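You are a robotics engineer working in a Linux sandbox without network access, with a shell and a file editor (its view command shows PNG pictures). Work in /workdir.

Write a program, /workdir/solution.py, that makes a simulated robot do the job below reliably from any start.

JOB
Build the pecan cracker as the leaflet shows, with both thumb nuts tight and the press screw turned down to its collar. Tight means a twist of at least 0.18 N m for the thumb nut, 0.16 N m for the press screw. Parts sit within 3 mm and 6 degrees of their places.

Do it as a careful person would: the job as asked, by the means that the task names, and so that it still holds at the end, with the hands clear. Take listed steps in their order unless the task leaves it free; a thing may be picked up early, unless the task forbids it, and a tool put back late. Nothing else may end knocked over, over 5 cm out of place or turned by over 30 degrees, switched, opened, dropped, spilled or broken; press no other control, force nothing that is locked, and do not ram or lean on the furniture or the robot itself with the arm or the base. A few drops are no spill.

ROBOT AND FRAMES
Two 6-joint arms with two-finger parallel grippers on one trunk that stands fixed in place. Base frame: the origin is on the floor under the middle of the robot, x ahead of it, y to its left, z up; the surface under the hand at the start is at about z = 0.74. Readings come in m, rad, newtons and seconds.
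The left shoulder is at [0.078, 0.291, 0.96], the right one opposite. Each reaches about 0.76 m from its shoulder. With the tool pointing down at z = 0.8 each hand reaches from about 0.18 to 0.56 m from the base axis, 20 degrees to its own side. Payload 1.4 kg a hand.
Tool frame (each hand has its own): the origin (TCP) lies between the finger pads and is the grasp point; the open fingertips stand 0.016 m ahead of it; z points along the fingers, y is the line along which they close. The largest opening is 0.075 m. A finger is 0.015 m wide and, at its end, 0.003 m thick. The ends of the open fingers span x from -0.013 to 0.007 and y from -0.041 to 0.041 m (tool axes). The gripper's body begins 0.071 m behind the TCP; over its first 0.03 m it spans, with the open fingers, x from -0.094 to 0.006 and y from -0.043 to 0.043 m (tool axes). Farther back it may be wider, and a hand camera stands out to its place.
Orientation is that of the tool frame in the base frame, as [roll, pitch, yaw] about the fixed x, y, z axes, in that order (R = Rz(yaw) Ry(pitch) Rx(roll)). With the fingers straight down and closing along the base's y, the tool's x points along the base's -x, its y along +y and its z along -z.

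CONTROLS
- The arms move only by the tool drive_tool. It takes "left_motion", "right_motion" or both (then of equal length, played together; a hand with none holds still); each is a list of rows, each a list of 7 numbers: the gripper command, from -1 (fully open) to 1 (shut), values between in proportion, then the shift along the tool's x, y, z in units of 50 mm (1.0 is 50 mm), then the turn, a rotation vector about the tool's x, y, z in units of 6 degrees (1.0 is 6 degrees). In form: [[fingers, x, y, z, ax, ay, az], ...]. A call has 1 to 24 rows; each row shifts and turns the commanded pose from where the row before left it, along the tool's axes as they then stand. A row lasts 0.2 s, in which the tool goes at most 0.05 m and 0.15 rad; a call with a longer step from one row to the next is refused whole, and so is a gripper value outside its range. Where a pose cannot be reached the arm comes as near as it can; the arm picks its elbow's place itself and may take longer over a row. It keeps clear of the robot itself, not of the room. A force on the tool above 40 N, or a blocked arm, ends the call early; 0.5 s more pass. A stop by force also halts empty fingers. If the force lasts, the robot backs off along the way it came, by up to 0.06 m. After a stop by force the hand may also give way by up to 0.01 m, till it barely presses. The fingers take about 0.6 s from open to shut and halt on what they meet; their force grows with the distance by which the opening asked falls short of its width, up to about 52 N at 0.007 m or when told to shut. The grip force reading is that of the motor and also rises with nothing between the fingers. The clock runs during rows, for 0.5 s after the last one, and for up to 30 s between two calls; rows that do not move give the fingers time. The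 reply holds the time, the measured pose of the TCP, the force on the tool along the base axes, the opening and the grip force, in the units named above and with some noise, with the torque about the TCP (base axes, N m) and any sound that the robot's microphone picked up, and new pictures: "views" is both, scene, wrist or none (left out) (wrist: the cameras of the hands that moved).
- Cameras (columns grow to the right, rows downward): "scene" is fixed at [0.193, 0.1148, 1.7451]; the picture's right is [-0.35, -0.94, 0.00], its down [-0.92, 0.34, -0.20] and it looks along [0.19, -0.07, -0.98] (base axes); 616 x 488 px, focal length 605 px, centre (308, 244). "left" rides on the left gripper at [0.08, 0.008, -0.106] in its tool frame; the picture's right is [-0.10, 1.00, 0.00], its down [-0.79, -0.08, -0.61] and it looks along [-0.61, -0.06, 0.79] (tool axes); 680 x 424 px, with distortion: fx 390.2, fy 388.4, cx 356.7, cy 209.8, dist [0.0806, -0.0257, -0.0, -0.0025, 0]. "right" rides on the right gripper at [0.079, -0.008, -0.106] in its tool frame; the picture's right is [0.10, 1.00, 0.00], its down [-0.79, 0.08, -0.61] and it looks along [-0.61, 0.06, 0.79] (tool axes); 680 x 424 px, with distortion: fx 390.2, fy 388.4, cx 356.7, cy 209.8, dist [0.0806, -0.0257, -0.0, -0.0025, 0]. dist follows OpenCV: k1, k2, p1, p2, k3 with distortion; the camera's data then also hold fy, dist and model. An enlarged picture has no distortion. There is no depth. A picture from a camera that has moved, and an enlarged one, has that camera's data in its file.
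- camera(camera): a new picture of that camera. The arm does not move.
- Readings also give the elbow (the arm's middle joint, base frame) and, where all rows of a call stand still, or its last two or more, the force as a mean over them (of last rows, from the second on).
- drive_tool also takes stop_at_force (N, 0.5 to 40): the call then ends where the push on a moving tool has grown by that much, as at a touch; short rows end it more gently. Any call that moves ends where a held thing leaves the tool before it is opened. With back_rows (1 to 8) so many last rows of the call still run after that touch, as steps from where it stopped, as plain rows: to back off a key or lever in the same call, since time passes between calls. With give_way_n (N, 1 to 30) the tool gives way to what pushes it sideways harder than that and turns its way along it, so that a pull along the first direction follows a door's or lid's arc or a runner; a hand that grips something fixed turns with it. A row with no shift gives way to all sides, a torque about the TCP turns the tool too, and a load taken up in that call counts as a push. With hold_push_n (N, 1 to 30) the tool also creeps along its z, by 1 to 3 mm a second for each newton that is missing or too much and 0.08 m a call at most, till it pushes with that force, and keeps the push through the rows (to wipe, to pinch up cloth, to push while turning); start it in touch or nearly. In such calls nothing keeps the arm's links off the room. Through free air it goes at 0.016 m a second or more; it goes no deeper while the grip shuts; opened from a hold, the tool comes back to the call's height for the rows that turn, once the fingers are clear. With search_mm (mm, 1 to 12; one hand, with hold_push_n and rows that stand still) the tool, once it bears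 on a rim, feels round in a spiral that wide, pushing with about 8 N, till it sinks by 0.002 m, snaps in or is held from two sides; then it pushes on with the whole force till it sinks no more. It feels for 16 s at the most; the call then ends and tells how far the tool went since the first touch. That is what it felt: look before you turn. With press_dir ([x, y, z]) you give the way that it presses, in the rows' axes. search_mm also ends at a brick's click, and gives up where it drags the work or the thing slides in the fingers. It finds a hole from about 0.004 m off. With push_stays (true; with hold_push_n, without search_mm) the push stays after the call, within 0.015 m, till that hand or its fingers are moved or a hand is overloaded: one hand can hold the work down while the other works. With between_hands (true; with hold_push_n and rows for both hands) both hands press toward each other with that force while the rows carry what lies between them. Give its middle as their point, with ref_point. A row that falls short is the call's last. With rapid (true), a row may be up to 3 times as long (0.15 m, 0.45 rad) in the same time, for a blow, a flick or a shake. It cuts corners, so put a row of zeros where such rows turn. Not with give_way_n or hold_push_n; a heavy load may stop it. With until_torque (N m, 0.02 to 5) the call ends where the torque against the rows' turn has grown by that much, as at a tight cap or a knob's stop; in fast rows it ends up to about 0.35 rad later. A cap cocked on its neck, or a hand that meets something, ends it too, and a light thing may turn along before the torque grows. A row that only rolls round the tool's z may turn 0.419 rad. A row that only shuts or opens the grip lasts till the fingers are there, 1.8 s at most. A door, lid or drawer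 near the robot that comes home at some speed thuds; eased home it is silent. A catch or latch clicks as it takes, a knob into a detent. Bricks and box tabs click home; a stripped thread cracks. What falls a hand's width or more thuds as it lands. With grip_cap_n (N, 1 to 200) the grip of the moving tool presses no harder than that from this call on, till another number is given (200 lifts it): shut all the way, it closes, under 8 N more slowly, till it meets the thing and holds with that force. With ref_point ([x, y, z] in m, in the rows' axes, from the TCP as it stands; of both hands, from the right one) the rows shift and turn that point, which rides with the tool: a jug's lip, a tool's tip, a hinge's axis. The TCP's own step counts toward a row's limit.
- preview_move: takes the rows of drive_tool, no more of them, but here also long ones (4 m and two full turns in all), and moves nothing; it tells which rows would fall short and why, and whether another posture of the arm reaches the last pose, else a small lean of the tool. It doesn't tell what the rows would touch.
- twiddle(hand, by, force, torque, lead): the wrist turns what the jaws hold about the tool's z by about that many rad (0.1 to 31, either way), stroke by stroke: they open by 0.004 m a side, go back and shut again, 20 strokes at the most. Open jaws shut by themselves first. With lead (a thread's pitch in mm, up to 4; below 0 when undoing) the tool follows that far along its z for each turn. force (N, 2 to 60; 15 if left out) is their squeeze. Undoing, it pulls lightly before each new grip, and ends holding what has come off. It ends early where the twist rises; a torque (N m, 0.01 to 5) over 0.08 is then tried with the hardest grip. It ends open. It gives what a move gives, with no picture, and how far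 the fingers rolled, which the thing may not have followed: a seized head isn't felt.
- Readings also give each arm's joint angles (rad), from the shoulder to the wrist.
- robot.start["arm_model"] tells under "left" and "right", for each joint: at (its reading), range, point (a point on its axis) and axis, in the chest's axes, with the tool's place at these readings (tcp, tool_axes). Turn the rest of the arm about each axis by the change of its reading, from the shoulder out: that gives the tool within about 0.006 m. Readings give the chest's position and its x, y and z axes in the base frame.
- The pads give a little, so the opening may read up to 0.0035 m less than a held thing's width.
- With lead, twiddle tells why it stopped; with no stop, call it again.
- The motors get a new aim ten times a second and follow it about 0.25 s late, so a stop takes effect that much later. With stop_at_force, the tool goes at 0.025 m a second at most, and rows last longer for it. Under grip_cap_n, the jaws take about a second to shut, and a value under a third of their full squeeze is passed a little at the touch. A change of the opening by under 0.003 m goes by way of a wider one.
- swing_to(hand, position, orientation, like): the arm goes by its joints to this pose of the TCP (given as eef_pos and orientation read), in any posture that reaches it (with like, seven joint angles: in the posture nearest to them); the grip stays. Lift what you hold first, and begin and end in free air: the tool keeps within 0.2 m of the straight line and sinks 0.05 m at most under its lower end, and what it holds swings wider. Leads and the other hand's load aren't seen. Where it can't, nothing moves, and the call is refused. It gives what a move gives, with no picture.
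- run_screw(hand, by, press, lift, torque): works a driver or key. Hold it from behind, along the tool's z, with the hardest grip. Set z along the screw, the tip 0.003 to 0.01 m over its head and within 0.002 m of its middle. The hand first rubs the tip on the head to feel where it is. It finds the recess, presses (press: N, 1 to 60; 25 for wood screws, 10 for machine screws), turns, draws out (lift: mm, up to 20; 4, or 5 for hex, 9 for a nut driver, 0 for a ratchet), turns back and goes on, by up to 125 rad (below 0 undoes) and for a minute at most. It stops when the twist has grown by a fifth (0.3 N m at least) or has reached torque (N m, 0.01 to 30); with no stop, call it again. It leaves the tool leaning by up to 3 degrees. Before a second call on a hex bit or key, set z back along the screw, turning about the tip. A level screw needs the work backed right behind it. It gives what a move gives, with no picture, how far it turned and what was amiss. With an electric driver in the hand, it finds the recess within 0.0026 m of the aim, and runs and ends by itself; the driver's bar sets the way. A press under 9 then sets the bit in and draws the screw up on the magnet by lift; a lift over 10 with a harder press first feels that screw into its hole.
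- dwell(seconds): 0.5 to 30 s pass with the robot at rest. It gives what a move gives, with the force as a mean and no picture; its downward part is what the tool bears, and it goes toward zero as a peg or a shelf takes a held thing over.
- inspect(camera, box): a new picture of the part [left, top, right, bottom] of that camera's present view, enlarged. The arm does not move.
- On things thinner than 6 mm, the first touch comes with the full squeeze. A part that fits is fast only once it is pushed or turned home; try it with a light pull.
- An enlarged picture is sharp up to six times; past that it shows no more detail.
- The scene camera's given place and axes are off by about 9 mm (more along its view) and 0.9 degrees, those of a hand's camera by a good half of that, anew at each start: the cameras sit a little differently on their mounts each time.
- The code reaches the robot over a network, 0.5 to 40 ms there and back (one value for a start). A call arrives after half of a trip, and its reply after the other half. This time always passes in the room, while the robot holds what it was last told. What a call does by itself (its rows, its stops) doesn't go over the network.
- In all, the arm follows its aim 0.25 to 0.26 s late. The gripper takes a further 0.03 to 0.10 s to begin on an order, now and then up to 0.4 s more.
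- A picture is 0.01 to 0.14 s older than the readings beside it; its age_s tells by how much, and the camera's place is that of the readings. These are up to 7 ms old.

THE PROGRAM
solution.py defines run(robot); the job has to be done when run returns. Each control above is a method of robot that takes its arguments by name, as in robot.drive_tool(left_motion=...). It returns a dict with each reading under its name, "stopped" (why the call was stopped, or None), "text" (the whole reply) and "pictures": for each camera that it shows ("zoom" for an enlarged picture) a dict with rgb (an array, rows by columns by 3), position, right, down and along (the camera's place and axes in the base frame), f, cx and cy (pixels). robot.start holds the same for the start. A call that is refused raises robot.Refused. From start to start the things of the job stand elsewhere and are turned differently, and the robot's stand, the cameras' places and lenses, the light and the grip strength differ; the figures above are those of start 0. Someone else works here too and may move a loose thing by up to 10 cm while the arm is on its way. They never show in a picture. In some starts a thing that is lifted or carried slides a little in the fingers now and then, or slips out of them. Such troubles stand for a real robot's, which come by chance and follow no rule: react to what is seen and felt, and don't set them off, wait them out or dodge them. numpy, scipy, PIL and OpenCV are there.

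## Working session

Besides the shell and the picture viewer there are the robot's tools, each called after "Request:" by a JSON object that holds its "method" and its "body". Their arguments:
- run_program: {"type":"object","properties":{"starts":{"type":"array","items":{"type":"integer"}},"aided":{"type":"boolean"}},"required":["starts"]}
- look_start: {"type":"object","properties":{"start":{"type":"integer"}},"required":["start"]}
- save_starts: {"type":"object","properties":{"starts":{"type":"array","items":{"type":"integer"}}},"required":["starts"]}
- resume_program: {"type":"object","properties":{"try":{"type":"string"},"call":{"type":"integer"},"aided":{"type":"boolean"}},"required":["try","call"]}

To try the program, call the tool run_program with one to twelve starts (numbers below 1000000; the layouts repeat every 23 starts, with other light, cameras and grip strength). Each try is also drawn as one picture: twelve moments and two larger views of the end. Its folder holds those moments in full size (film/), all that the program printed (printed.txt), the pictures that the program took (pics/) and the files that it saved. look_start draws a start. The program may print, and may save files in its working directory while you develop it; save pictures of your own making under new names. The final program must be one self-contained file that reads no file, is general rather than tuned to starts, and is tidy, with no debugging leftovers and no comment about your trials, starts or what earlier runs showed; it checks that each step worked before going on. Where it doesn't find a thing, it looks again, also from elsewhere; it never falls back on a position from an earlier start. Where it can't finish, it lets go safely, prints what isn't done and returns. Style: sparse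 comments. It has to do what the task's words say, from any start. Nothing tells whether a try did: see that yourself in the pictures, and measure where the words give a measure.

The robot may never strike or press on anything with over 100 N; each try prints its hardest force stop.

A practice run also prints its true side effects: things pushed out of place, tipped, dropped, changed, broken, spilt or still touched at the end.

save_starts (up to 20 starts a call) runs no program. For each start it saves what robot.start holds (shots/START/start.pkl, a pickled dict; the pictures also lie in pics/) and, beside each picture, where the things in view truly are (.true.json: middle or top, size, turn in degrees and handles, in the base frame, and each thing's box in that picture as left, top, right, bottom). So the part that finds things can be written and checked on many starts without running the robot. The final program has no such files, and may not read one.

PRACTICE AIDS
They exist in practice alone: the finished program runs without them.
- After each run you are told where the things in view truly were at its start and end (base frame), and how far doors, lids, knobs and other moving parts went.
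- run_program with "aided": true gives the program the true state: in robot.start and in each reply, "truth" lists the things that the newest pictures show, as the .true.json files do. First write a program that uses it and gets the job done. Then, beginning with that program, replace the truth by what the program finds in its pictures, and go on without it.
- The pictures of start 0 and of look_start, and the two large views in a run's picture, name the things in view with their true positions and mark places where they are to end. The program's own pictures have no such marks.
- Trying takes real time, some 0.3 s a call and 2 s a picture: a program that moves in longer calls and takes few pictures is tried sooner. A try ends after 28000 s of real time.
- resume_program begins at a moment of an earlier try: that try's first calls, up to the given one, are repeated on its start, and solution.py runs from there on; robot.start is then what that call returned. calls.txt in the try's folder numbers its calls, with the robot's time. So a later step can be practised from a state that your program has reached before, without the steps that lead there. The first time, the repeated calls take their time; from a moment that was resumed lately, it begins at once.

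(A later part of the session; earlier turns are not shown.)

```bash
cd /workdir/dev; cat a_math.py b_view.py
```

```text
"""Builds the pecan cracker: anvil cup, bridge, two thumb nuts, press screw."""
import functools
import itertools
import math
from dataclasses import dataclass

import cv2
import numpy as np
from scipy.spatial.transform import Rotation

rad = np.radians
norm = np.linalg.norm
UP = np.array([0.0, 0.0, 1.0])
DOWN = np.diag([-1.0, 1.0, -1.0])


class Trouble(Exception):
    """A step did not come out as it should."""


# ---------------------------------------------------------------- rigid motions

def rot(v):
    x, y, z = v
    a = math.sqrt(x * x + y * y + z * z)
    K = np.array([[0, -z, y], [z, 0, -x], [-y, x, 0.0]])
    if a < 1e-9:
        return np.eye(3) + K
    return np.eye(3) + math.sin(a) / a * K + (1 - math.cos(a)) / a ** 2 * K @ K


def rotvec(R):
    return Rotation.from_matrix(R).as_rotvec()


def rz(a):
    return rot([0, 0, a])


def rigid(R=np.eye(3), p=(0, 0, 0)):
    T = np.eye(4)
    T[:3, :3], T[:3, 3] = R, p
    return T


def shift(x=0.0, y=0.0, z=0.0):
    return rigid(p=(x, y, z))


def inv(T):
    return rigid(T[:3, :3].T, -T[:3, :3].T @ T[:3, 3])


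def apply(T, X):
    return np.asarray(X, float) @ T[:3, :3].T + T[:3, 3]


def twist(x):
    return rigid(rot(x[3:]), x[:3])


def untwist(T):
    return np.r_[T[:3, 3], rotvec(T[:3, :3])]


def gap(A, B):
    """Shift and turn that lead from pose B to pose A, in the room's axes."""
    return np.r_[A[:3, 3] - B[:3, 3], rotvec(A[:3, :3] @ B[:3, :3].T)]


def wrap(a, period=2 * np.pi):
    return (a + period / 2) % period - period / 2


def yaw_of(T):
    return math.atan2(T[1, 0], T[0, 0])


def tilt_of(T):
    return math.acos(np.clip(T[2, 2], -1, 1))


def upright(T):
    return rigid(rz(yaw_of(T)), T[:3, 3])


def heading_of(tool):
    return math.atan2(-tool[1, 0], -tool[0, 0])


def spun(T, pivot, by):
    """T turned about the upright line through a point."""
    return rigid(rz(by), pivot - rz(by) @ pivot) @ T


def hand_axes(heading, pitch=0.0, side=0.0):
    """Fingers down, the camera facing `heading`; pitch swings the fingers that way."""
    return rz(heading) @ rot([0, -pitch, 0]) @ rot([side, 0, 0]) @ DOWN


class Chain:
    """Kinematics of one arm, from the model that the robot gives."""
    JOINTS = [0, 1, 3, 4, 5, 6]
    SQUARE = np.array([0, 0, np.pi / 2, 0, np.pi / 2, 0])

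    def __init__(self, model, chest):
        pick = self.JOINTS
        self.at = np.array(model['at'])[pick]
        self.limits = np.array(model['range'])[pick]
        self.points = apply(chest, np.array(model['point'])[pick])
        axes = np.array(model['axis'])[pick] @ chest[:3, :3].T
        self.axes = axes / norm(axes, axis=1, keepdims=True)
        u, _, v = np.linalg.svd(np.array(model['tool_axes']).T)
        self.tool = chest @ rigid(u @ v, model['tcp'])
        self.square = tool, axes, points = self.frames(self.SQUARE)
        self.wrist = apply(inv(tool), points[5] + axes[5] * (axes[5] @ (points[4] - points[5])))

    def frames(self, q):
        R, t = np.eye(3), np.zeros(3)
        axes, points = np.empty((6, 3)), np.empty((6, 3))
        for i in range(6):
            axes[i], points[i] = R @ self.axes[i], R @ self.points[i] + t
            R = R @ rot(self.axes[i] * (q[i] - self.at[i]))
            t = points[i] - R @ self.points[i]
        return rigid(R, t) @ self.tool, axes, points

    def fk(self, q):
        return self.frames(q)[0]

    def jacobian(self, q, point=None):
        T, axes, points = self.frames(q)
        return np.vstack([np.cross(axes, (T[:3, 3] if point is None else point) - points).T, axes.T])

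    def ik(self, T, margin=0.0):
        """The elbow-up joint angles for a tool pose, or None."""
        tool, axes, points = self.square
        foot = points[0]
        wrist = apply(T, self.wrist) - foot
        bearing = math.atan2(wrist[1], wrist[0])
        R = rz(-bearing) @ T[:3, :3] @ tool[:3, :3].T
        pitch, side, spin = math.atan2(-R[2, 0], R[0, 0]), math.asin(np.clip(R[1, 0], -1, 1)), math.atan2(-R[1, 2], R[1, 1])
        shoulder, elbow, knuckle, middle = (complex(p[0] - foot[0], p[2] - foot[2])
                                            for p in (*points[1:4], apply(tool, self.wrist)))
        upper, fore = elbow - shoulder, knuckle - elbow
        span = complex(norm(wrist[:2]), wrist[2]) - (middle - knuckle) * np.exp(-1j * pitch) - shoulder
        bend = (abs(span) ** 2 + abs(upper) ** 2 - abs(fore) ** 2) / (2 * abs(span) * abs(upper))
        if abs(bend) > 0.998:
            return None
        first = span / abs(span) * abs(upper) * np.exp(1j * math.acos(bend))
        a, b = -np.angle(first / upper), -np.angle((span - first) / fore)
        turns = [bearing * axes[0, 2], a, b - a, wrap(pitch - b), side * axes[4, 2], spin * axes[5, 0]]
        q = self.SQUARE + turns
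        inside = (q > self.limits[:, 0] + margin) & (q < self.limits[:, 1] - margin)
        return q if inside.all() else None


# ---------------------------------------------------------------- pictures

RED, WARM, YELLOW, LIGHT, ANY = range(5)


def tints(rgb):
    """Three hues that do not change in shadow, and the brightness."""
    r, g, b = rgb[..., 0], rgb[..., 1], rgb[..., 2]
    total = r + g + b + 15
    return np.stack([(r - g) / total, (r - b) / total, (g - b) / total, 0.25 * np.log(total)], -1)


def disc(n):
    return cv2.getStructuringElement(cv2.MORPH_ELLIPSE, (n, n))


def grow(mask, n):
    return cv2.dilate(mask.astype(np.uint8), disc(n)) > 0


def closed(mask, n):
    return ~grow(~grow(mask, n), n)


def opened(mask, n):
    return grow(~grow(~mask, n), n)


class View:
    """One picture with its lens; `stated` is the camera's pose as the robot reads it."""

    def __init__(self, picture):
        self.img = picture['rgb'].astype(np.float32)
        self.h, self.w = self.img.shape[:2]
        self.f = np.array([picture['f'], picture.get('fy', picture['f'])])
        self.c = np.array([picture['cx'], picture['cy']]) - 0.5
        self.dist = np.array(picture.get('dist', np.zeros(5)), float)
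        u, _, v = np.linalg.svd(np.array([picture['right'], picture['down'], picture['along']]).T)
        self.stated = rigid(u @ v, picture['position'])
        self.blockers = []

    def project(self, X):
        X = np.asarray(X, float)
        z = np.maximum(X[..., 2], 1e-3)
        x, y = X[..., 0] / z, X[..., 1] / z
        k1, k2, p1, p2, _ = self.dist
        r = np.minimum(x * x + y * y, 1.8)
        k = 1 + k1 * r + k2 * r * r
        return np.stack([x * k + 2 * p1 * x * y + p2 * (r + 2 * x * x),
                         y * k + p1 * (r + 2 * y * y) + 2 * p2 * x * y], -1) * self.f + self.c

    def rays(self, uv):
        uv = np.asarray(uv, float)
        X = np.concatenate([(uv - self.c) / self.f, np.ones(uv.shape[:-1] + (1,))], -1)
        for _ in range(6):
            X[..., :2] += (uv - self.project(X)) / self.f
        return X

    def inside(self, uv, border=3):
        return np.all((uv >= border) & (uv <= np.array([self.w, self.h]) - 1 - border), -1)

    def grid(self, corner=(0, 0), size=None, step=1):
        w, h = (self.w, self.h) if size is None else size
        return np.stack(np.meshgrid(np.arange(0, w, step), np.arange(0, h, step)), -1) + corner

    def hidden(self, grid, pad, depth=1.0):
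        """The pixels of a grid that are covered by blockers nearer than a depth."""
        coarse = grid[::4, ::4] + 1.5
        X, mask = depth * self.rays(coarse).reshape(-1, 3), np.zeros(coarse.shape[:2], np.uint8)
        for shape, pose in self.blockers:
            for solid in shape.solids:
                mask |= crosses(apply(inv(pose), X), inv(pose)[:3, 3], solid, pad).reshape(mask.shape)
        return cv2.resize(mask, grid.shape[1::-1], interpolation=cv2.INTER_NEAREST) > 0

    def sample(self, uv, img=None):
        uv = uv.astype(np.float32)
        return cv2.remap(self.img if img is None else img, uv[..., 0], uv[..., 1],
                         cv2.INTER_LINEAR, borderMode=cv2.BORDER_REPLICATE)


# ---------------------------------------------------------------- shapes of the parts

def arc(centre, r, n, start=0.0, end=2 * np.pi):
    a = start + (end - start) * (np.arange(n) + 0.5) / n
    out = np.c_[np.cos(a), np.sin(a), np.zeros(n)]
    return np.asarray(centre) + np.reshape(r, (-1, 1)) * out, out


def segment(a, b, n):
    return np.asarray(a) + np.outer((np.arange(n) + 0.5) / n, np.subtract(b, a))


class Outline:
    """Points on the edges that a shape shows to an eye, with the colour step to expect outward."""

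    def __init__(self, eye, fine):
        self.eye, self.fine, self.rows = eye, fine, []

    def add(self, X, out, along, kind, sign, weight=1.0, side=0):
        X = np.asarray(X, float)
        out = np.broadcast_to(out, X.shape)
        facing = np.sum((self.eye - X) * out, 1) - 0.005
        rows = np.c_[X, out, np.broadcast_to(along, X.shape), np.tile([kind, sign, weight], (len(X), 1))]
        self.rows.append(rows[side * facing >= 0])

    def level(self, X, out, kind, sign, weight=1.0, side=0):
        """A level edge; `side` keeps only its near (1) or its far half (-1), as it is for an eye above it."""
        self.add(X, out, np.cross(UP, out), kind, sign, weight, side * np.sign(self.eye[2] - X[:, 2]))

    def ring(self, centre, r, n, *how, **more):
        self.level(*arc(centre, r, n), *how, **more)

    def lobed(self, r, swell, lobes, ends, n, *how):
        """The silhouette of an upright prism with a wavy rim; its two ends have a height and a rounding."""
        a = 2 * np.pi * (np.arange(n) + 0.5) / n
        r, slope = r + swell * np.cos(lobes * a), -lobes * swell * np.sin(lobes * a)
        X, radial = arc(np.zeros(3), r, n)
        out = radial * r[:, None] - np.cross(UP, radial) * slope[:, None]
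        out /= norm(out, axis=1, keepdims=True)
        for (z, rounding), end in zip(ends, (-1, 1)):
            sight = (self.eye - X - z * UP) / norm(self.eye - X - z * UP, axis=1, keepdims=True)
            facing, side = np.sum(sight * out, 1), -end * np.sign(self.eye[2] - z)
            clear = (side * facing > -0.03) & (side * np.sum(sight * radial, 1) > -0.03)
            tangent = np.arctan2(np.abs(facing), np.abs(sight[:, 2]))[:, None]
            rim = X + z * UP + rounding * (radial * (np.cos(tangent) - 1) - end * UP * (1 - np.sin(tangent)))
            self.level(rim[clear], out[clear], *how)
        if norm(self.eye[:2]) > abs(self.eye[2]):
            (z0, a), (z1, b) = ends
            across = (X - self.eye) @ np.cross(UP, self.eye) / ((X - self.eye)[:, :2] @ self.eye[:2])
            for k in (across.argmin(), across.argmax()):
                self.add(segment(X[k] + (z0 + a) * UP, X[k] + (z1 - b) * UP, n // 8), radial[k], UP, *how)

    def flanks(self, centre, r, z0, z1, n, *how):
        d = self.eye[:2] - centre[:2]
        if norm(d) > 2 * r:
            for s in (-1, 1):
                out = rz(math.atan2(d[1], d[0]) + s * math.acos(r / norm(d)))[:, 0]
                foot = np.r_[centre[:2], 0] + r * out
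                self.add(segment(foot + z0 * UP, foot + z1 * UP, n), out, UP, *how)

    def rectangle(self, a, b, corner, z, n, *how, **more):
        for s in (-1, 1):
            self.level(segment([corner - a, s * b, z], [a - corner, s * b, z], n), [0, s, 0], *how, **more)
            self.level(segment([s * a, corner - b, z], [s * a, b - corner, z], max(6, int(n * b / a))),
                       [s, 0, 0], *how, **more)
        for k, (sx, sy) in enumerate([(1, 1), (-1, 1), (-1, -1), (1, -1)] if corner else []):
            self.level(*arc([sx * (a - corner), sy * (b - corner), z], corner, 6, k * np.pi / 2, (k + 1) * np.pi / 2),
                       *how, **more)


def box(a, b, z0, z1, x=0.0):
    return np.array([[1, 0, 0, x + a], [-1, 0, 0, a - x], [0, 1, 0, b], [0, -1, 0, b], [0, 0, 1, z1], [0, 0, -1, -z0]]), None


def can(r, z0, z1, x=0.0):
    return np.array([[0, 0, 1, z1], [0, 0, -1, -z0]]), (x, r)


def crosses(X, eye, solid, pad):
    """Which lines from X to the eye pass through a solid: half spaces, and for a can an upright tube."""
    planes, tube = solid
    d = eye - X
    rate = d @ planes[:, :3].T
    t = (planes[:, 3] + pad - X @ planes[:, :3].T) / np.where(np.abs(rate) < 1e-9, 1e-9, rate)
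    t0, t1 = np.where(rate <= -1e-9, t, 0).max(1).clip(0), np.where(rate > -1e-9, t, 1).min(1).clip(None, 1)
    if tube is None:
        return t1 > t0
    o = X[:, :2] - [tube[0], 0]
    t = np.clip(-np.sum(o * d[:, :2], 1) / (np.sum(d[:, :2] ** 2, 1) + 1e-12), t0, t1)
    return (t1 > t0) & (norm(o + t[:, None] * d[:, :2], axis=1) < tube[1] + pad)


def distance(X, solid):
    """About how far points lie outside a solid."""
    planes, tube = solid
    out = X @ planes[:, :3].T - planes[:, 3]
    if tube is not None:
        out = np.c_[out, np.hypot(X[:, 0] - tube[0], X[:, 1]) - tube[1]]
    return norm(out.clip(0), axis=1) + out.max(1).clip(None, 0)


@functools.lru_cache(None)
def corners(shape):
    points = []
    for planes, tube in shape.solids:
        for z in (planes[-2, 3], -planes[-1, 3]):
            points += (list(arc([tube[0], 0, z], tube[1], 16)[0]) if tube else
                       list(itertools.product(np.linspace(planes[0, 3], -planes[1, 3], 7), planes[2:4, 3] * [1, -1], [z])))
    return np.array(points)


def lowest(shape, pose):
    return apply(pose, corners(shape))[:, 2].min()


def highest(shape, pose):
    return apply(pose, corners(shape))[:, 2].max()


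def waist(shape, pose):
    return apply(pose, shape.WAIST * UP)


def resting(shape, R, spot):
    """The pose with axes R in which a part rests on a level, with its waist over a spot."""
    T = rigid(R, spot - R @ UP * shape.WAIST)
    return shift(z=spot[2] - lowest(shape, T)) @ T


class Fingers:
    """The gripper as its own camera sees it, in the tool's frame."""
    END = 0.016

    def __init__(self, width):
        self.solids = [box(0.05, 0.046, -0.1, -0.059, -0.043)]
        for s in (-1, 1):
            plate = [[1, 0, 0, 0.0065], [0, -s, 0, -width / 2], [0, 0.95 * s, 0.3, 0.95 * width / 2 + 0.0085], [0, 0, -1, 0.06]]
            self.solids += [(np.array(plate + [[0, 0, 1, self.END], [-0.69, 0, 0.72, 0.0165]]), None),
                            (np.array(plate + [[0, 0, 1, -0.005], [-0.47, 0, 0.88, 0.007]]), None)]

    @staticmethod
    def tips(width):
        return np.array([[0.006, s * (width / 2 + 0.0017), 0.0155] for s in (-1, 1)])


class Base:
    name, radius, height, period, TURNS = 'base', 0.1, 0.117, np.pi, (1, 1)
    WAIST, PLATE, POST, SHOULDER = 0.016, 0.018, 0.06, 0.0905
    solids = [box(0.09, 0.04, 0, 0.016)] + [
        solid for x in (-POST, POST) for solid in (can(0.0075, 0.018, 0.0905, x), can(0.004, 0.09, 0.1165, x))]

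    @staticmethod
    def outline(o):
        o.rectangle(0.0945, 0.0435, 0.016, 0.0161, 36, RED, -1, side=-1)
        for x in (-Base.POST, Base.POST):
            c = np.array([x, 0, 0])
            o.ring(c + Base.SHOULDER * UP, 0.0074, 24, WARM, 1)
            o.flanks(c, 0.0038, 0.107, 0.115, 6, WARM, 1)
< truncated lines 395-452 >
...OUCH, REST, HOME, LEAD = 0.117, 0.1135, 0.1065, 0.00125
    LIES = [(0, 1), (30, 8), (90, 12), (150, 8), (180, 1)]
    solids = [can(0.0132, 0.0038, 0.016), can(0.008, 0, 0.0038)]

    @staticmethod
    def outline(o):
        o.lobed(0.01365, 0.00035, 24, [(0.0038, 0), (0.0161, 0)], 144, YELLOW, -1)
        o.ring(0.017 * UP, 0.00435, 28, ANY, 0, 0.5)
        if o.eye[2] < 0.5 * norm(o.eye[:2]):
            o.ring(np.zeros(3), 0.0084, 48, ANY, 0)
            o.ring(np.zeros(3), 0.00435, 28, ANY, 0, 0.5)
            o.flanks(np.zeros(3), 0.0084, 0.0003, 0.0035, 4, ANY, 0)
        if o.fine:
            o.ring(0.017 * UP, 0.0124, 48, ANY, 0, 0.5)


class Screw:
    name, radius, height, period, TURNS = 'press screw', 0.0235, 0.075, np.pi / 3, (2, 4)
    WAIST, HOLD, WIDTH, OPEN = 0.065, 0.058, 0.045, 0.072
    TOUCH, REST, HOME, LEAD = 0.1155, 0.089, 0.0795, 0.0015
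    COLLAR, LIES = 0.036, [(0, 1), (74, 18), (180, 1)]
    solids = [can(0.0205, 0.058, 0.072), can(0.011, COLLAR, 0.058), can(0.005, 0, COLLAR)]

    @staticmethod
    def outline(o):
        o.lobed(0.022, 0.00147, 6, [(0.0577, 0.0012), (0.0741, 0.0039)], 96, LIGHT, 1)
        if o.fine:
            o.flanks(np.zeros(3), 0.0049, 0.002, 0.026, 12, ANY, 0, 0.7)
            o.ring(0.0017 * UP, 0.0049, 16, ANY, 0, 0.5, side=1)
            for z in (Screw.COLLAR, 0.0402):
                o.ring(z * UP, 0.0108, 32, ANY, 0, 0.5, side=1)


class Block:
    """A wooden block that is only in the way; it is known by the hole in its top."""
    name, radius, WAIST = 'block', 0.05, 0.04
    solids = [can(0.048, 0, 0.04)]


class Edges:
    """The visible edge points of some placed shapes, as seen from `eye`, in their common frame."""

    def __init__(self, shapes, eye, fine, blockers=()):
        rows = []
        for i, (shape, pose) in enumerate(shapes):
            o = Outline(apply(inv(pose), eye), fine)
            shape.outline(o)
            r = np.vstack(o.rows)
            r[:, :3], r[:, 3:6], r[:, 6:9] = apply(pose, r[:, :3]), r[:, 3:6] @ pose[:3, :3].T, r[:, 6:9] @ pose[:3, :3].T
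            for k, (other, where) in enumerate([*shapes, *blockers]):
                back = inv(where)
                for solid in other.solids:
                    r = r[~crosses(apply(back, r[:, :3]), apply(back, eye), solid, 0.001 if k >= len(shapes) else -0.0005)]
            rows.append(np.c_[r, np.full(len(r), i)])
        r = np.vstack(rows)
        self.X, self.out, self.along = r[:, :3], r[:, 3:6], r[:, 6:9]
        self.kind, self.sign, self.weight, self.owner = r[:, 9].astype(int), r[:, 10], r[:, 11], r[:, 12].astype(int)

    def in_picture(self, view, M):
        P, R = apply(M, self.X), M[:3, :3]
        uv = view.project(P)
        t = view.project(P + 1e-4 * self.along @ R.T) - uv
        t /= norm(t, axis=1, keepdims=True) + 1e-12
        n = np.c_[t[:, 1], -t[:, 0]]
        n *= np.sign(np.sum(n * (view.project(P + 1e-4 * self.out @ R.T) - uv), 1))[:, None]
        return uv, n, t, view.inside(uv) & (P[:, 2] > 0.02)

    def seek(self, view, uv, n, t, reach):
        """How far along each normal the picture's edge lies, and how strong it is."""
        step = max(0.5, reach / 14)
        k, g = int(np.ceil(reach / step)), max(1, round(1 / step))
        s = np.arange(-k - g, k + g + 1) * step
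        line = uv[:, None] + s[None, :, None] * n[:, None]
        c = sum(view.sample(line + a * t[:, None]) for a in (-1.5, 0, 1.5)) / 3
        F, s, i = tints(c), s[g:-g], np.arange(len(uv))
        sharp = norm(c[:, 2 * g:] - c[:, :-2 * g], axis=2) / (c.sum(2).mean(1, keepdims=True) + 15)
        signed = (F[:, 2 * g:] - F[:, :-2 * g])[i, :, np.minimum(self.kind, LIGHT)] * self.sign[:, None]
        v = np.where((self.kind == ANY)[:, None], sharp, signed)
        peak = np.zeros(v.shape, bool)
        peak[:, 1:-1] = (v[:, 1:-1] >= v[:, :-2]) & (v[:, 1:-1] > v[:, 2:])
        j = np.clip(np.argmax(np.where(peak, v * np.exp(-(s / reach) ** 2), 0), 1), 1, len(s) - 2)
        a, b, c = v[i, j - 1], v[i, j], v[i, j + 1]
        off = s[j] + step * np.clip(0.5 * (a - c) / np.minimum(a - 2 * b + c, -1e-9), -0.5, 0.5)
        return off, np.where(peak[i, j], b, 0)


class Fit:
    """Lays the shapes' edges on a picture. M is their pose in the camera's frame."""

    def __init__(self, view, M, shapes, spread, reaches, prior=None):
        self.prior = prior = M if prior is None else prior
        stiff = np.diag(1 / np.square(spread))
        for reach in reaches:
            near = [(shape, inv(M) @ pose) for shape, pose in view.blockers]
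            edges = Edges(shapes, inv(M)[:3, 3], reach <= 3, near)
            if len(edges.X) < 6:
                self.M, self.score, self.seen, self.info = M, 0.0, 0, np.zeros((6, 6))
                return
            uv, n, t, ok = edges.in_picture(view, M)
            off, strength = edges.seek(view, uv, n, t, reach)
            found, target = ok & (strength > 0.012), uv + off[:, None] * n
            trust, c = found * edges.weight * np.clip(strength / 0.04, 0, 1), max(0.5, reach / 4)
            for power in (1, 1, 2, 2):
                P = apply(M, edges.X)
                uv = view.project(P)
                miss = np.sum((target - uv) * n, 1)
                pull = np.stack([np.sum((view.project(P + 1e-5 * a) - uv) * n, 1) / 1e-5 for a in M[:3, :3].T], 1)
                J = np.c_[pull, np.cross(edges.X, pull)]
                w = trust / (1 + (miss / c) ** 2) ** power / (2 * c) ** 2
                self.info = J.T @ (J * w[:, None])
                M = M @ twist(np.linalg.solve(self.info + stiff, J.T @ (w * miss) - stiff @ untwist(inv(prior) @ M)))
        self.M, self.uv, self.ok, self.seen = M, uv, ok, int(ok.sum())
        self.hit = found & (np.abs(miss) < max(1, 0.00025 * view.f[0] / norm(M[:3, 3])))
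        self.score = self.hit.sum() / max(self.seen, 1)

    def merit(self):
        """The score, lessened where few edge points show."""
        return self.score * min(self.seen / 45, 1)

    def evidence(self):
        """Edge points that are there, less those that are missing."""
        return self.seen * (2 * self.score - 1)


def slide(view, M, shapes, span, blur):
    """Slides the shapes over the picture to where their edges fit best."""
    edges = Edges(shapes, inv(M)[:3, 3], False)
    uv, n, _, _ = edges.in_picture(view, M)
    steps, margin = np.arange(-span, span + 1, blur), span + 3 * blur
    corner, end = np.clip([uv.min(0) - margin, uv.max(0) + margin], 0, [view.w - 8, view.h - 8]).astype(int)
    grid = view.grid(corner, end - corner + 8)
    F, clear = cv2.GaussianBlur(tints(view.sample(grid)), (0, 0), blur), ~view.hidden(grid, 0, M[2, 3])[..., None]
    slopes = [np.pad(cv2.Sobel(F, -1, *d, scale=blur / 8) * clear, ((1, 1), (1, 1), (0, 0))) for d in ((1, 0), (0, 1))]
    moves = np.stack(np.meshgrid(steps, steps), -1).reshape(-1, 1, 2)
    at = np.clip(np.round(uv).astype(int) - corner + moves + 1, 0, end - corner + 9)
    gx, gy = (g[at[..., 1], at[..., 0], np.minimum(edges.kind, LIGHT)] for g in slopes)
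    score = np.clip((gx * n[:, 0] + gy * n[:, 1]) * edges.sign, 0, 0.04) @ edges.weight
    a, b = view.rays(uv.mean(0) + [(0, 0), moves[np.argmax(score), 0]])
    return rigid(rot(np.cross(a, b) / norm(a) / norm(b))) @ M


def match(view, shape, M, spread, reaches, span=0.0, prior=None, turns=1):
    """The best fit of one shape; with a span (in m) it is first slid over its level."""
    spread, shapes, fits = np.r_[spread[:5], spread[5] if shape.period else 0.001], [(shape, np.eye(4))], []
    for k in range(turns):
        turn = rigid(rz(shape.period * k / turns))
        start = M @ turn
        if span:
            centre = apply(start, shape.height / 2 * UP)
            pixels = int(np.clip(span * view.f[0] / centre[2], 8, 90))
            slid = apply(slide(view, start, shapes, pixels, 2 + pixels // 50), shape.height / 2 * UP)
            start = shift(*slid * (centre @ view.stated[2, :3]) / (slid @ view.stated[2, :3]) - centre) @ start
        fits.append(Fit(view, start, shapes, spread, reaches, None if prior is None else prior @ turn))
    return max(fits, key=Fit.merit)


def refine(zoom, rough, spread):
    """The best close fit, given some rough ones. A middling one is tried again from beside it."""
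    best = {}
    for x, y in ((0, 0), (0, 1), (0, -1), (1, 0), (-1, 0)):
        for shape, fit in rough:
            fit = match(zoom, shape, shift(0.003 * x, 0.003 * y) @ fit.M, spread, (12, 8, 5, 3, 3), 0, fit.prior, shape.TURNS[1])
            best[shape] = max(fit, best.get(shape, fit), key=Fit.evidence)
        shape = max(best, key=lambda s: best[s].merit())
        if not 0.25 < best[shape].score < 0.75:
            break
    return shape, best[shape]


def in_line(eye, point, z):
    return eye + (point - eye) * (z - eye[2]) / (point[2] - eye[2])


def lies(shape, kinds, eye, point, level):
    """The poses in which a part may rest on a level so that an eye sees its waist in line with a point."""
    for tilt, ways in kinds:
        for way in np.arange(ways) * 2 * np.pi / ways:
            pose = resting(shape, rz(way) @ rot([rad(tilt), 0, 0]), level * UP)
            yield shift(*in_line(eye, point, waist(shape, pose)[2]) - waist(shape, pose)) @ pose


def blobs(mask, wood, seen, share=0.55):
    """The pixels of each patch of a mask that has wood for most of its surroundings."""
    count, labels, stats, _ = cv2.connectedComponentsWithStats(mask.astype(np.uint8))
    for k in range(1, count):
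        x, y, w, h, area = stats[k]
        if area >= 10:
            n = 2 * int(np.clip(0.15 * math.sqrt(area), 2, 10)) + 1
            left, top = max(x - 2 * n, 0), max(y - 2 * n, 0)
            at = slice(top, y + h + 2 * n), slice(left, x + w + 2 * n)
            patch = labels[at] == k
            around = grow(patch, 2 * n + 1) & ~grow(patch, n) & seen[at]
            if np.sum(around & wood[at]) > share * around.sum():
                yield np.argwhere(patch)[:, ::-1] + [left, top]


class Colours:
    """Sorts a picture's pixels by how they differ from the table's wood."""

    def __init__(self, view, camera, table):
        self.view, self.camera, self.table = view, camera, table
        F, self.seen = tints(cv2.GaussianBlur(view.img, (0, 0), 0.7)), ~view.hidden(view.grid(), 0.003)
        X = self.ground(view.grid(step=4), 0)
        near = (np.abs(X[..., 0] - 0.42) < 0.22) & (np.abs(X[..., 1] - 0.1) < 0.4)
        sample = F[::4, ::4][near & self.seen[::4, ::4] & (F[::4, ::4, YELLOW] > 0.05) & (F[::4, ::4, LIGHT] > 1.35)]
        if len(sample) < 100:
            sample, self.seen = F[0], np.zeros_like(self.seen)
        usual = np.median(sample, 0)
        red, _, yellow, light = np.moveaxis(F - usual, -1, 0)
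        grey = F[..., WARM] < 0.6 * usual[WARM]
        self.paint = (red > 0.11) & (yellow < 0.01) & self.seen
        self.brass = ((yellow > 0.075) & (light > -0.3) | (red < -0.035) & (light > 0.03) & (F[..., YELLOW] > 0.05)) & self.seen
        self.dark = (light < -0.08) & grey & self.seen
        self.pit = (light < cv2.medianBlur((100 + 100 * light).astype(np.uint8), 41) / 100 - 1.14) & self.seen
        self.pale = (light > -0.08) & (F[..., WARM] < 0.4 * usual[WARM]) & self.seen
        self.wood = ~grey & (light > -0.25) & ~self.paint & self.seen

    def ground(self, uv, z):
        rays, eye = self.view.rays(uv) @ self.camera[:3, :3].T, self.camera[:3, 3]
        return eye + rays * ((self.table + z - eye[2]) / np.minimum(rays[..., 2:], -0.05))

    def at(self, mask, X):
        """The mask's values at points of the room."""
        P = apply(inv(self.camera), X)
        uv = self.view.project(P)
        u, v = np.moveaxis(np.clip(uv, 0, [self.view.w - 1, self.view.h - 1]).astype(int), -1, 0)
        return mask[v, u] & self.view.inside(uv) & (P[..., 2] > 0.05)

    def sized(self, uv, z):
        """The foot and the radius of a round thing that shows these pixels at a height."""
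        place = self.ground(uv.mean(0), z)
        P = apply(inv(self.camera), place)
        return place - z * UP, math.sqrt(len(uv) / np.pi * P[2] / norm(P)) * P[2] / self.view.f[0]

    def suspects(self, strays=()):
        """Where the picture has the colours of a part: the shapes that it may be, and a first guess of the pose.
        Strays may also lie on the cracker."""
        found, brass = [], closed(self.brass, 5)
        for uv in blobs(closed(self.paint | self.brass, 9), self.wood, self.seen):
            if self.sized(uv, 0.016)[1] > 0.022 and self.paint[uv[:, 1], uv[:, 0]].mean() > 0.4:
                middle, sides, angle = cv2.minAreaRect(self.ground(uv[::3], 0.016)[:, :2].astype(np.float32))
                yaw = rad(angle) + np.pi / 2 * (sides[1] > sides[0])
                found.append(([Base] if min(sides) > 0.065 else [Bridge], rigid(rz(yaw), (*middle, self.table))))
                brass[uv[:, 1], uv[:, 0]] &= min(sides) > 0.05
        plain = self.wood & ~grow(self.paint | self.brass | self.dark & ~self.pit, 5)
        for mask, shapes, z, least, most in (
                (brass, [Cup, Nut] + [Bridge] * (Bridge in strays), 0.011, 0.0095, 0.022),
                (opened(closed(self.dark, 5), 7), [Screw], 0.066, 0.012, 0.03),
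                (self.pit, [Block], 0.04, 0.0038, 0.0068)):
            around, share, length = (plain, 0.95, 0.85) if Block in shapes else (self.wood, 0.55, 1.25)
            if set(shapes) & set(strays):
                around, least, most = self.wood | self.paint, 0.75 * least, 1.6 * most
            for uv in blobs(mask, around, self.seen, share):
                place, radius = self.sized(uv, z)
                if least < radius < most and norm(uv - uv.mean(0), axis=1).max() < length * math.sqrt(len(uv)):
                    found.append((shapes, shift(*place)))
        return [(shapes, T) for shapes, T in found if 0.16 < T[0, 3] < 0.78 and abs(T[1, 3]) < 0.58]


def fingertips(views, expected):
    """The pixels of the fingertips, from pictures with different backgrounds."""
    img, tips = np.percentile([v.img[..., 0] for v in views], 75, axis=0).astype(np.float32), []
    for u, v in expected.astype(int):
        window = img[v - 50:v + 70, u - 60:u + 60]
        dark = cv2.morphologyEx((window < 0.55 * np.percentile(window, 80)).astype(np.uint8), cv2.MORPH_OPEN, disc(3))
        labels = cv2.connectedComponents(dark)[1]
        ys, xs = np.nonzero(labels == 1 + np.argmax(np.bincount(labels[-10:].ravel(), minlength=2)[1:]))
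        if not len(ys):
            return None
        x, y = int(xs[ys < ys.min() + 3].mean() + u - 60), int(ys.min() + v - 50)
        patch = cv2.resize(cv2.getRectSubPix(img, (25, 21), (x, y + 2)), None, fx=8, fy=8, interpolation=cv2.INTER_CUBIC)
        ys, xs = np.nonzero(patch <= (np.median(patch[:40]) + np.percentile(patch, 3)) / 2)
        tips.append([(xs[ys < ys.min() + 24].mean() + 0.5) / 8 - 12.5 + x, ys.min() / 8 - 8.5 + y])
    return np.array(tips)
```

```bash
cd /workdir/dev; sed -n 235,302p b_view.py
```

```text
        o.rectangle(0.0945, 0.0435, 0.016, 0.0161, 36, RED, -1, side=-1)
        for x in (-Base.POST, Base.POST):
            c = np.array([x, 0, 0])
            o.ring(c + Base.SHOULDER * UP, 0.0074, 24, WARM, 1)
            o.flanks(c, 0.0038, 0.107, 0.115, 6, WARM, 1)
            o.ring(c + Base.height * UP, 0.003, 14, WARM, 1, side=-1)
            if o.fine:
                o.flanks(c, 0.0074, 0.025, 0.087, 12, ANY, 0, 0.5)
                o.ring(c + 0.0182 * UP, 0.0074, 14, ANY, 0, 0.5, side=1)
        if o.fine:
            o.ring(0.025 * UP, 0.021, 48, LIGHT, -1, 0.7)
            o.ring(0.025 * UP, 0.0159, 40, LIGHT, 1, 0.7)


# For each loose part: WAIST is the height of its middle and HOLD that of the fingertips on it; WIDTH and OPEN are
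# gripper openings; TOUCH, REST and HOME are its heights over the table when it first meets the cracker, when it has
# slid on and when it is home. LIES are the tilts in which it may come to rest, each with a number of directions.

class Cup:
    name, radius, height, period, TURNS = 'anvil cup', 0.014, 0.026, 0, (1, 1)
    WAIST, HOLD, WIDTH, OPEN = 0.013, 0.014, 0.027, 0.046
    TOUCH, REST, HOME, LEAD = 0.025, 0.018, 0.018, 0
    LIES = [(0, 1), (30, 8), (90, 12), (150, 8), (180, 1)]
    solids = [can(0.014, 0, 0.0255)]

    @staticmethod
    def outline(o):
        rounding = 0.0009 * (1 - math.tan(math.atan2(norm(o.eye[:2]), abs(o.eye[2])) / 2)) + 0.00003
        o.ring((0.026 - rounding) * UP, 0.014, 48, YELLOW, -1, side=-1)
        o.ring(rounding * UP, 0.014, 48, YELLOW, -1, side=1)
        o.flanks(np.zeros(3), 0.014, 0.002, 0.024, 12, YELLOW, -1)
        if o.fine:
            o.ring(0.026 * UP, 0.0111, 48, ANY, 0)


class Bridge:
    name, radius, height, period, TURNS = 'bridge', 0.078, 0.024, np.pi, (1, 1)
    WAIST, HOLD, WIDTH, OPEN = 0.012, 0.0175, 0.0283, 0.046
    TOUCH, REST, HOME, LEAD = 0.1165, 0.0905, 0.0905, 0
    BAR, LIES = 0.016, [(0, 24), (90, 24), (180, 24)]
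    solids = [box(0.077, 0.015, 0, BAR), can(0.014, BAR, 0.024)]

    @staticmethod
    def outline(o):
        o.rectangle(0.077, 0.01485, 0, Bridge.BAR, 36, RED, -1, side=-1)
        o.rectangle(0.077, 0.01485, 0, 0.0003, 36, RED, -1, 0.5, side=1)
        o.ring(0.0241 * UP, 0.0146, 36, YELLOW, -1, side=-1)
        for x in (-Base.POST, Base.POST):
            o.ring([x, 0, Bridge.BAR], 0.0047, 20, LIGHT, 1)
        if o.fine:
            o.rectangle(0.077, 0.01485, 0, Bridge.BAR, 36, ANY, 0, 0.7, side=1)
            o.ring(0.0241 * UP, 0.0146, 36, ANY, 0, side=1)
            o.ring(0.0241 * UP, 0.008, 28, ANY, 0, 0.7)


class Bush:
    solids = Bridge.solids[1:]


class Nut:
    name, radius, height, period, TURNS = 'thumb nut', 0.014, 0.017, np.pi / 12, (1, 5)
    WAIST, HOLD, WIDTH, OPEN = 0.01, 0.004, 0.0265, 0.046
    TOUCH, REST, HOME, LEAD = 0.117, 0.1135, 0.1065, 0.00125
    LIES = [(0, 1), (30, 8), (90, 12), (150, 8), (180, 1)]
    solids = [can(0.0132, 0.0038, 0.016), can(0.008, 0, 0.0038)]

    @staticmethod
    def outline(o):
```

```bash
cd /workdir/dev; cat c_arm.py
```

```text
# ---------------------------------------------------------------- what the pictures have told

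class Belief:
    """A Kalman filter for the errors of joints and camera mounts, and for the base's place."""
    FIRST = {'left': 0, 'right': 33, 'scene': 66}
    BASE, TABLE = slice(72, 75), 75
    FLEX = rad([0, 3, 1, 7, 7, 0])
    PLAY = rad([0.14, 0.04, 0.0, 0.0, 0.08, 0.06])
    SLACK = rad([0.07, 0.05, 0.05, 0.06, 0.06, 0.05])

    def __init__(self):
        arm = np.r_[[0.006] * 3, rad([0.7] * 3), rad([0.8, 1, 1, 2, 2, 3]), self.SLACK, self.SLACK, self.FLEX / 2,
                    0.002, 0.002, 0.003]
        self.P = np.diag(np.r_[arm, arm, 0.009, 0.009, 0.015, rad([0.9] * 3), 1, 1, 1, 0.002] ** 2)
        self.x = np.zeros(len(self.P))
        self.x[self.TABLE] = 0.74

    def part(self, camera, k, x=None):
        """Block k of a camera's errors: mount, joint offsets, gear play, passing slack, flex, root."""
        first = self.FIRST[camera] + 6 * k
        return (self.x if x is None else x)[first:first + 6]

    @property
    def table(self):
        return self.x[self.TABLE]

    def base(self, x=None):
        x = self.x if x is None else x
        bx, by, yaw = x[self.BASE]
        return rigid(rz(yaw), (bx, by, x[self.TABLE]))

    def place_base(self, pose):
        """Forgets where the base was, and takes a rough new place that is turned the same way round."""
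        self.x[self.BASE] = *pose[:2, 3], self.x[self.BASE][2] + wrap(yaw_of(pose) - self.x[self.BASE][2], np.pi)
        self.P[self.BASE], self.P[:, self.BASE] = 0, 0
        self.P[self.BASE, self.BASE] = np.diag([0.02, 0.02, 0.15]) ** 2

    def fade_slack(self, side, moved):
        first = self.FIRST[side] + 18
        at, keep = slice(first, first + 6), np.exp(-np.abs(moved) / rad(1.0))
        self.x[at] *= keep
        self.P[at] *= keep[:, None]
        self.P[:, at] *= keep
        self.P[at, at] += np.diag((1 - keep ** 2) * self.SLACK ** 2)

    def slopes(self, f, x):
        y = f(x)
        return y, np.stack([(f(x + 1e-6 * e) - y) / 1e-6 for e in np.eye(len(x))], 1)

    def spread(self, f):
        H = self.slopes(f, self.x)[1]
        return H @ self.P @ H.T

    def learn(self, residual, noise, gate=np.inf):
        """Takes in one observation, unless it is too surprising."""
        x = self.x
        for _ in range(3):
            r, H = self.slopes(residual, x)
            r += H @ (self.x - x)
            S = H @ self.P @ H.T + noise
            K = np.linalg.solve(S, H @ self.P).T
            x, before = self.x - K @ r, x
            if np.abs(x - before).max() < 0.003:
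                break
        self.surprise = r @ np.linalg.solve(S, r)
        if self.surprise > gate:
            return False
        A = np.eye(len(x)) - K @ H
        self.x, self.P = x, A @ self.P @ A.T + K @ noise @ K.T
        return True


# ---------------------------------------------------------------- cameras and arms

class Eye:
    """The fixed camera over the table."""
    ERROR = 0.025

    def __init__(self, rig, side):
        self.rig, self.side, self.belief = rig, side, rig.belief
        self.mount = View(rig.first_picture(side)).stated

    def lens(self, x=None):
        return self.mount @ twist(self.belief.part(self.side, 0, x))

    def camera(self, x=None):
        return self.lens(x)

    def carried(self):
        return []

    def blockers(self, known):
        """What may hide things from this camera, in its frame; `known` are shapes placed in the room."""
        back = inv(self.camera())
        return [(shape, back @ pose) for shape, pose in [*known, *self.carried()]]

    def view(self, known=()):
        view = View(self.rig.call('camera', camera=self.side)['pictures'][self.side])
        view.blockers = self.blockers(known)
        return view

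    def zoom(self, view, shape, M):
        """An enlarged picture of a shape whose pose is given in the camera's frame."""
        point, radius = apply(M, shape.height / 2 * UP), max(1.3 * shape.radius + 0.006, 0.65 * shape.height)
        half = np.array([view.w / view.h, 1]) * np.clip(view.f[0] * radius / point[2], view.h / 11, view.h / 2.4)
        middle = np.clip(view.project(point), half, [view.w, view.h] - half)
        corners = [int(v) for v in np.r_[middle - half, middle + half]]
        zoom = View(self.rig.call('inspect', camera=self.side, box=corners)['pictures']['zoom'])
        zoom.blockers = view.blockers
        return zoom


class Arm(Eye):
    """One arm, steered by its true poses. It keeps track of the pose that the robot was told."""
    ERROR = 0.008
    OPENING = 0.075
    FRICTION = rad([0.45, 1.55, 0.95, 0.8, 0.8, 0.8])
    LAG = np.array([-FRICTION, FRICTION]) - rad([0, 0.3, 0.13, 0, 0, 0])
    SCATTER = rad([0.12, 0.2, 0.3, 0.23, 0.12, 0.14])
    STIFFNESS = np.array([80, 80, 80, 10, 10, 10])
    SUBSETS = [np.flatnonzero([k >> j & 1 for j in range(6)]) for k in range(1, 64)]

    def __init__(self, rig, side):
        super().__init__(rig, side)
        start = rig.reading
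        self.chain = Chain(start['arm_model'][side], rigid(np.array(start['chest axes']).T, start['chest position']))
        self.shoulder = self.chain.points[0, :2]
        self.q, self.flank, self.grip = self.joints(), np.zeros(6), -1.0
        self.aim, self.load = self.chain.fk(self.q), self.levers(self.q)
        self.mount, self.lag, self.shove = inv(self.aim) @ self.mount, self.LAG.copy(), np.full((2, 6), 0.85)
        self.holds, self.hold, self.parked = None, np.eye(4), False

    def read(self, name):
        return self.rig.reading[f'{self.side}_{name}']

    @property
    def width(self):
        return self.read('gripper_width')

    def joints(self):
        """The joint readings, refined by the finer reading of the tool's place."""
        q = np.array(self.read('joint angles'))[Chain.JOINTS]
        T = rigid(Rotation.from_euler('xyz', self.read('orientation')).as_matrix(), self.read('eef_pos'))
        w = 1 / np.array([5e-5] * 3 + [4e-4] * 3)
        A = np.vstack([self.chain.jacobian(q) * w[:, None], np.eye(6) / 6e-4])
        return q + np.linalg.lstsq(A, np.r_[gap(T, self.chain.fk(q)) * w, np.zeros(6)], rcond=None)[0]

    def update(self):
        q = self.joints()
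        moved = np.where(np.abs(q - self.q) > rad(0.04), q - self.q, 0)
        self.q, self.flank = q, np.clip(self.flank + moved / rad(0.12), -1, 1)
        self.load = self.levers(q)
        self.belief.fade_slack(self.side, moved)

    def levers(self, q):
        """By how much the hand's weight has a longer lever on each joint than usual."""
        T, axes, points = self.chain.frames(q)
        d = apply(T, [-0.044, 0, -0.12]) - points
        return axes[:, 1] * d[:, 0] - axes[:, 0] * d[:, 1] - [0, 0.4, 0.3, 0.04, 0, 0]

    def offsets(self, levers, x=None):
        return self.belief.part(self.side, 1, x) + (Belief.FLEX + self.belief.part(self.side, 4, x)) * levers

    def true_joints(self, x=None):
        play, slack = (self.belief.part(self.side, k, x) for k in (2, 3))
        return self.q + self.offsets(self.load, x) - (Belief.PLAY + play) * self.flank + slack

    def pose(self, x=None):
        return shift(*self.belief.part(self.side, 5, x)[:3]) @ self.chain.fk(self.true_joints(x))

    def camera(self, x=None):
        return self.pose(x) @ self.lens(x)

    def carried(self):
        return [(Fingers(self.width), self.pose())] + [(self.holds, self.pose() @ self.hold)] * bool(self.holds)

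    def solve(self, T, margin=0.05):
        """The joint readings at which the tool is truly at T, or None."""
        q = self.chain.ik(shift(*-self.belief.part(self.side, 5)[:3]) @ T)
        if q is None:
            return None
        q = q - self.offsets(self.levers(q))
        low, high = self.chain.limits.T
        return q if np.all((q > low + margin) & (q < high - margin)) and q[2] > 0.4 + margin else None

    def row(self, step):
        return [float(v) for v in (self.grip, *step[:3] / 0.05, *step[3:] / rad(6))]

    def drive(self, rows, **options):
        return self.rig.call('drive_tool', **{f'{self.side}_motion': rows}, **options)

    def send(self, aims, **stops):
        """Plays joint aims, one row each where the step allows it. Tells whether they were played to the end."""
        rows, poses, T, self.parked = [], [], self.aim, False
        for q in aims:
            whole = untwist(inv(T) @ self.chain.fk(q))
            n = math.ceil(max(norm(whole[:3]) / 0.049, norm(whole[3:]) / 0.149, 1e-6))
            for k in range(n):
                step = np.r_[rot(-whole[3:] * k / n) @ whole[:3], whole[3:]] / n
                T = T @ twist(step)
                rows.append(self.row(step))
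                poses.append(T)
        for i in range(0, len(rows), 24):
            reply = self.drive(rows[i:i + 24], **stops)
            self.aim = poses[i:i + 24][-1]
            if reply['stopped'] or 'out of reach' in reply['text']:
                self.anchor()
                if reply['stopped'] and not (stops and 'torque' in reply['stopped']):
                    raise Trouble(f"the {self.side} arm was {reply['stopped']}")
                return False
        return True

    def passes(self, stations):
        """Whether the robot would let the arm go by these joint positions."""
        rows, T, q = [], self.aim, self.q
        for goal in stations:
            for s in np.arange(1, 9) / 8:
                U = self.chain.fk(self.ahead(q + (goal - q) * s, np.sign(goal - q)))
                rows.append(self.row(untwist(inv(T) @ U)))
                T = U
            q = goal
        return 'every row is in reach' in self.rig.call('preview_move', **{f'{self.side}_motion': rows})['text']

    def anchor(self):
        """Tells the robot a known pose: the one at which the arm stands."""
        self.aim = self.chain.fk(self.ahead(self.q, 0))
        self.rig.call('swing_to', hand=self.side, position=self.aim[:3, 3].tolist(),
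                      orientation=Rotation.from_matrix(self.aim[:3, :3]).as_euler('xyz').tolist())

    def strain(self, q):
        """The joints' friction relative to the usual; the shoulder's grows with the arm's reach."""
        return np.r_[1, norm(self.chain.fk(q)[:2, 3] - self.shoulder) / 0.4, 1, 1, 1, 1]

    def ahead(self, q, way):
        """The aims at which the joints reach q against friction, when they move in the given ways."""
        return q + self.strain(q) * (self.lag.mean(0) + way * (self.lag[1] - self.lag[0]) / 2)

    def follow(self, path, press=0.0, **stops):
        """Runs along joint positions, leading each joint by its friction and by the press that is wanted."""
        aims, behind, band = [], self.q, rad(0.15)
        for q in path:
            behind = np.clip(behind, q - band, q + band)
            way, bend = (q - behind) / band, -press * self.chain.jacobian(q)[2] / self.STIFFNESS
            if not aims:
                aims.append(self.ahead(self.q, 0.6 * way) + bend)
            aims.append(self.ahead(q, way) + bend)
        return self.send(aims + aims[-1:], **stops)

    def trace(self, poses, press=0.0, **stops):
        path = [self.solve(T, 0.01) for T in poses]
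        if any(q is None for q in path):
            raise Trouble(f'the way is out of reach of the {self.side} arm')
        return self.follow(path, press, **stops)

    def glide(self, goal, step=0.02, start=None, press=0.0):
        """Moves the tool in a straight line."""
        start = self.pose() if start is None else start
        way = gap(goal, start)
        n = math.ceil(max(norm(way[:3]) / step, norm(way[3:]) / min(0.12, 8 * step), 1))
        self.trace([rigid(rot(way[3:] * s) @ start[:3, :3], start[:3, 3] + way[:3] * s)
                    for s in np.arange(1, n + 1) / n], press)

    def swing(self, *stations):
        """Moves by the joints from station to station, without sagging between them."""
        path, start = [], self.q
        for goal in stations:
            n = math.ceil(np.abs((goal - start) / [0.08, 0.08, 0.1, 0.1, 0.1, 0.1]).max()) + 3
            low, high = (self.chain.fk(q)[2, 3] for q in (start, goal))
            for s in (1 - np.cos(np.pi * np.arange(1, n + 1) / n)) / 2:
                q = start + (goal - start) * s
                q[1] += max(low + (high - low) * s - self.chain.fk(q)[2, 3], 0) / self.chain.jacobian(q)[2, 1]
                path.append(q)
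            start, leg = goal, goal - start
        if self.follow(path):
            short = np.clip((start - self.q) / self.strain(start), -rad(0.5), rad(0.5))
            for j in np.flatnonzero(np.abs(leg) > rad(4)):
                self.lag[int(leg[j] > 0), j] += 0.2 * short[j]

    def nudge(self, change):
        """A small step of some joints; the aim shakes so that they do not stick."""
        way, q = np.sign(change), self.q
        which = (way > 0).astype(int), np.arange(6)
        push = way * self.shove[which]
        if not self.send([self.ahead(q, 0.7 * push)] + [self.ahead(q + change, k * push) for k in (1.3, 0.7, 1.3, 0.7, 0.7)]):
            return False
        moved = (self.q - q) * way
        more = 0.6 * (np.abs(change) - moved) / self.FRICTION + 0.1 * (moved < np.minimum(rad(0.1), np.abs(change) / 2))
        self.shove[which] = np.clip(self.shove[which] + np.clip(more, -0.3, 0.4), 0.4, 1.7)
        return True

    def settle(self, goal, point=(0, 0, 0), slack=(0.0005, 0.001, 0.012, 0.012), tries=8):
        """Brings a point of the tool to its place, within a slack across, in height, in tilt and in turn."""
        across, height, tilt, turn = slack
        self.shove += 0.2 * (0.85 - self.shove)
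        for left in range(tries, -1, -1):
            here = self.pose() @ shift(*point)
            J = self.chain.jacobian(self.true_joints(), here[:3, 3])
            W = np.eye(6)
            W[:2, 2] = -J[:2, 1] / J[2, 1]
            W /= np.array([across, across, height, tilt, tilt, turn])[:, None]
            miss, J = W @ gap(goal @ shift(*point), here), W @ J
            if norm(miss) < 1.2 or not left:
                return norm(miss)
            options = []
            for joints in self.SUBSETS:
                change = np.zeros(6)
                change[joints] = np.linalg.lstsq(J[:, joints], miss, rcond=None)[0]
                scatter = np.sum((J * self.SCATTER)[:, joints] ** 2)
                options.append((np.sum((miss - J @ change) ** 2) + 0.35 * scatter, change))
            cost, change = min(options, key=lambda o: o[0])
            if cost > 0.7 * miss @ miss:
                return norm(miss)
            taken_up = (Belief.PLAY + self.belief.part(self.side, 2)) * (np.sign(change) - self.flank)
            if not self.nudge(np.where(change != 0, change + taken_up, 0)):
                return norm(miss)

    def hover(self, goal, height):
        """The pose from which the shoulder alone lowers the tool to `goal`."""
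        way = self.chain.jacobian(self.true_joints(), goal[:3, 3])[:, 1]
        way *= height / way[2]
        return rigid(rot(way[3:]) @ goal[:3, :3], goal[:3, 3] + way[:3])

    def sink(self, by):
        change = np.eye(6)[1] * -by / self.chain.jacobian(self.q)[2, 1]
        self.follow([self.q + change * s for s in np.arange(1, 6) / 5])

    def feel_way_in(self):
        """Lets the robot press down and feel round, for a part that has caught on an edge."""
        self.anchor()
        self.drive([self.row(np.zeros(6))] * 4, hold_push_n=10, search_mm=3, press_dir=(-self.pose()[2, :3]).tolist())
        self.anchor()

    def fingers(self, width, force=200):
        self.grip = float(np.clip(1 - 2 * width / self.OPENING, -1, 1))
        reply = self.drive([self.row(np.zeros(6))] * (2 if width else 4), grip_cap_n=force)
        if reply['stopped'] or 'out of reach' in reply['text']:
            self.anchor()

    def learn_fingers(self, views):
        def expected(x=None):
            return views[0].project(apply(inv(self.lens(x)), Fingers.tips(self.width)))
        tips = fingertips(views, expected())
        return tips is not None and self.belief.learn(lambda x: (expected(x) - tips).ravel(), 0.4 * np.eye(4), 25)


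class Rig:
    def __init__(self, robot):
        self.robot, self.reading, self.belief = robot, dict(robot.start), Belief()
        self.arms = {}
        self.scene = Eye(self, 'scene')
        self.arms = {side: Arm(self, side) for side in ('left', 'right')}

    def call(self, name, **arguments):
        reply = getattr(self.robot, name)(**arguments)
        self.reading.update(reply)
        for arm in self.arms.values():
            arm.update()
        return reply

    def first_picture(self, camera):
        return self.robot.start['pictures'].get(camera) or self.call('camera', camera=camera)['pictures'][camera]
```

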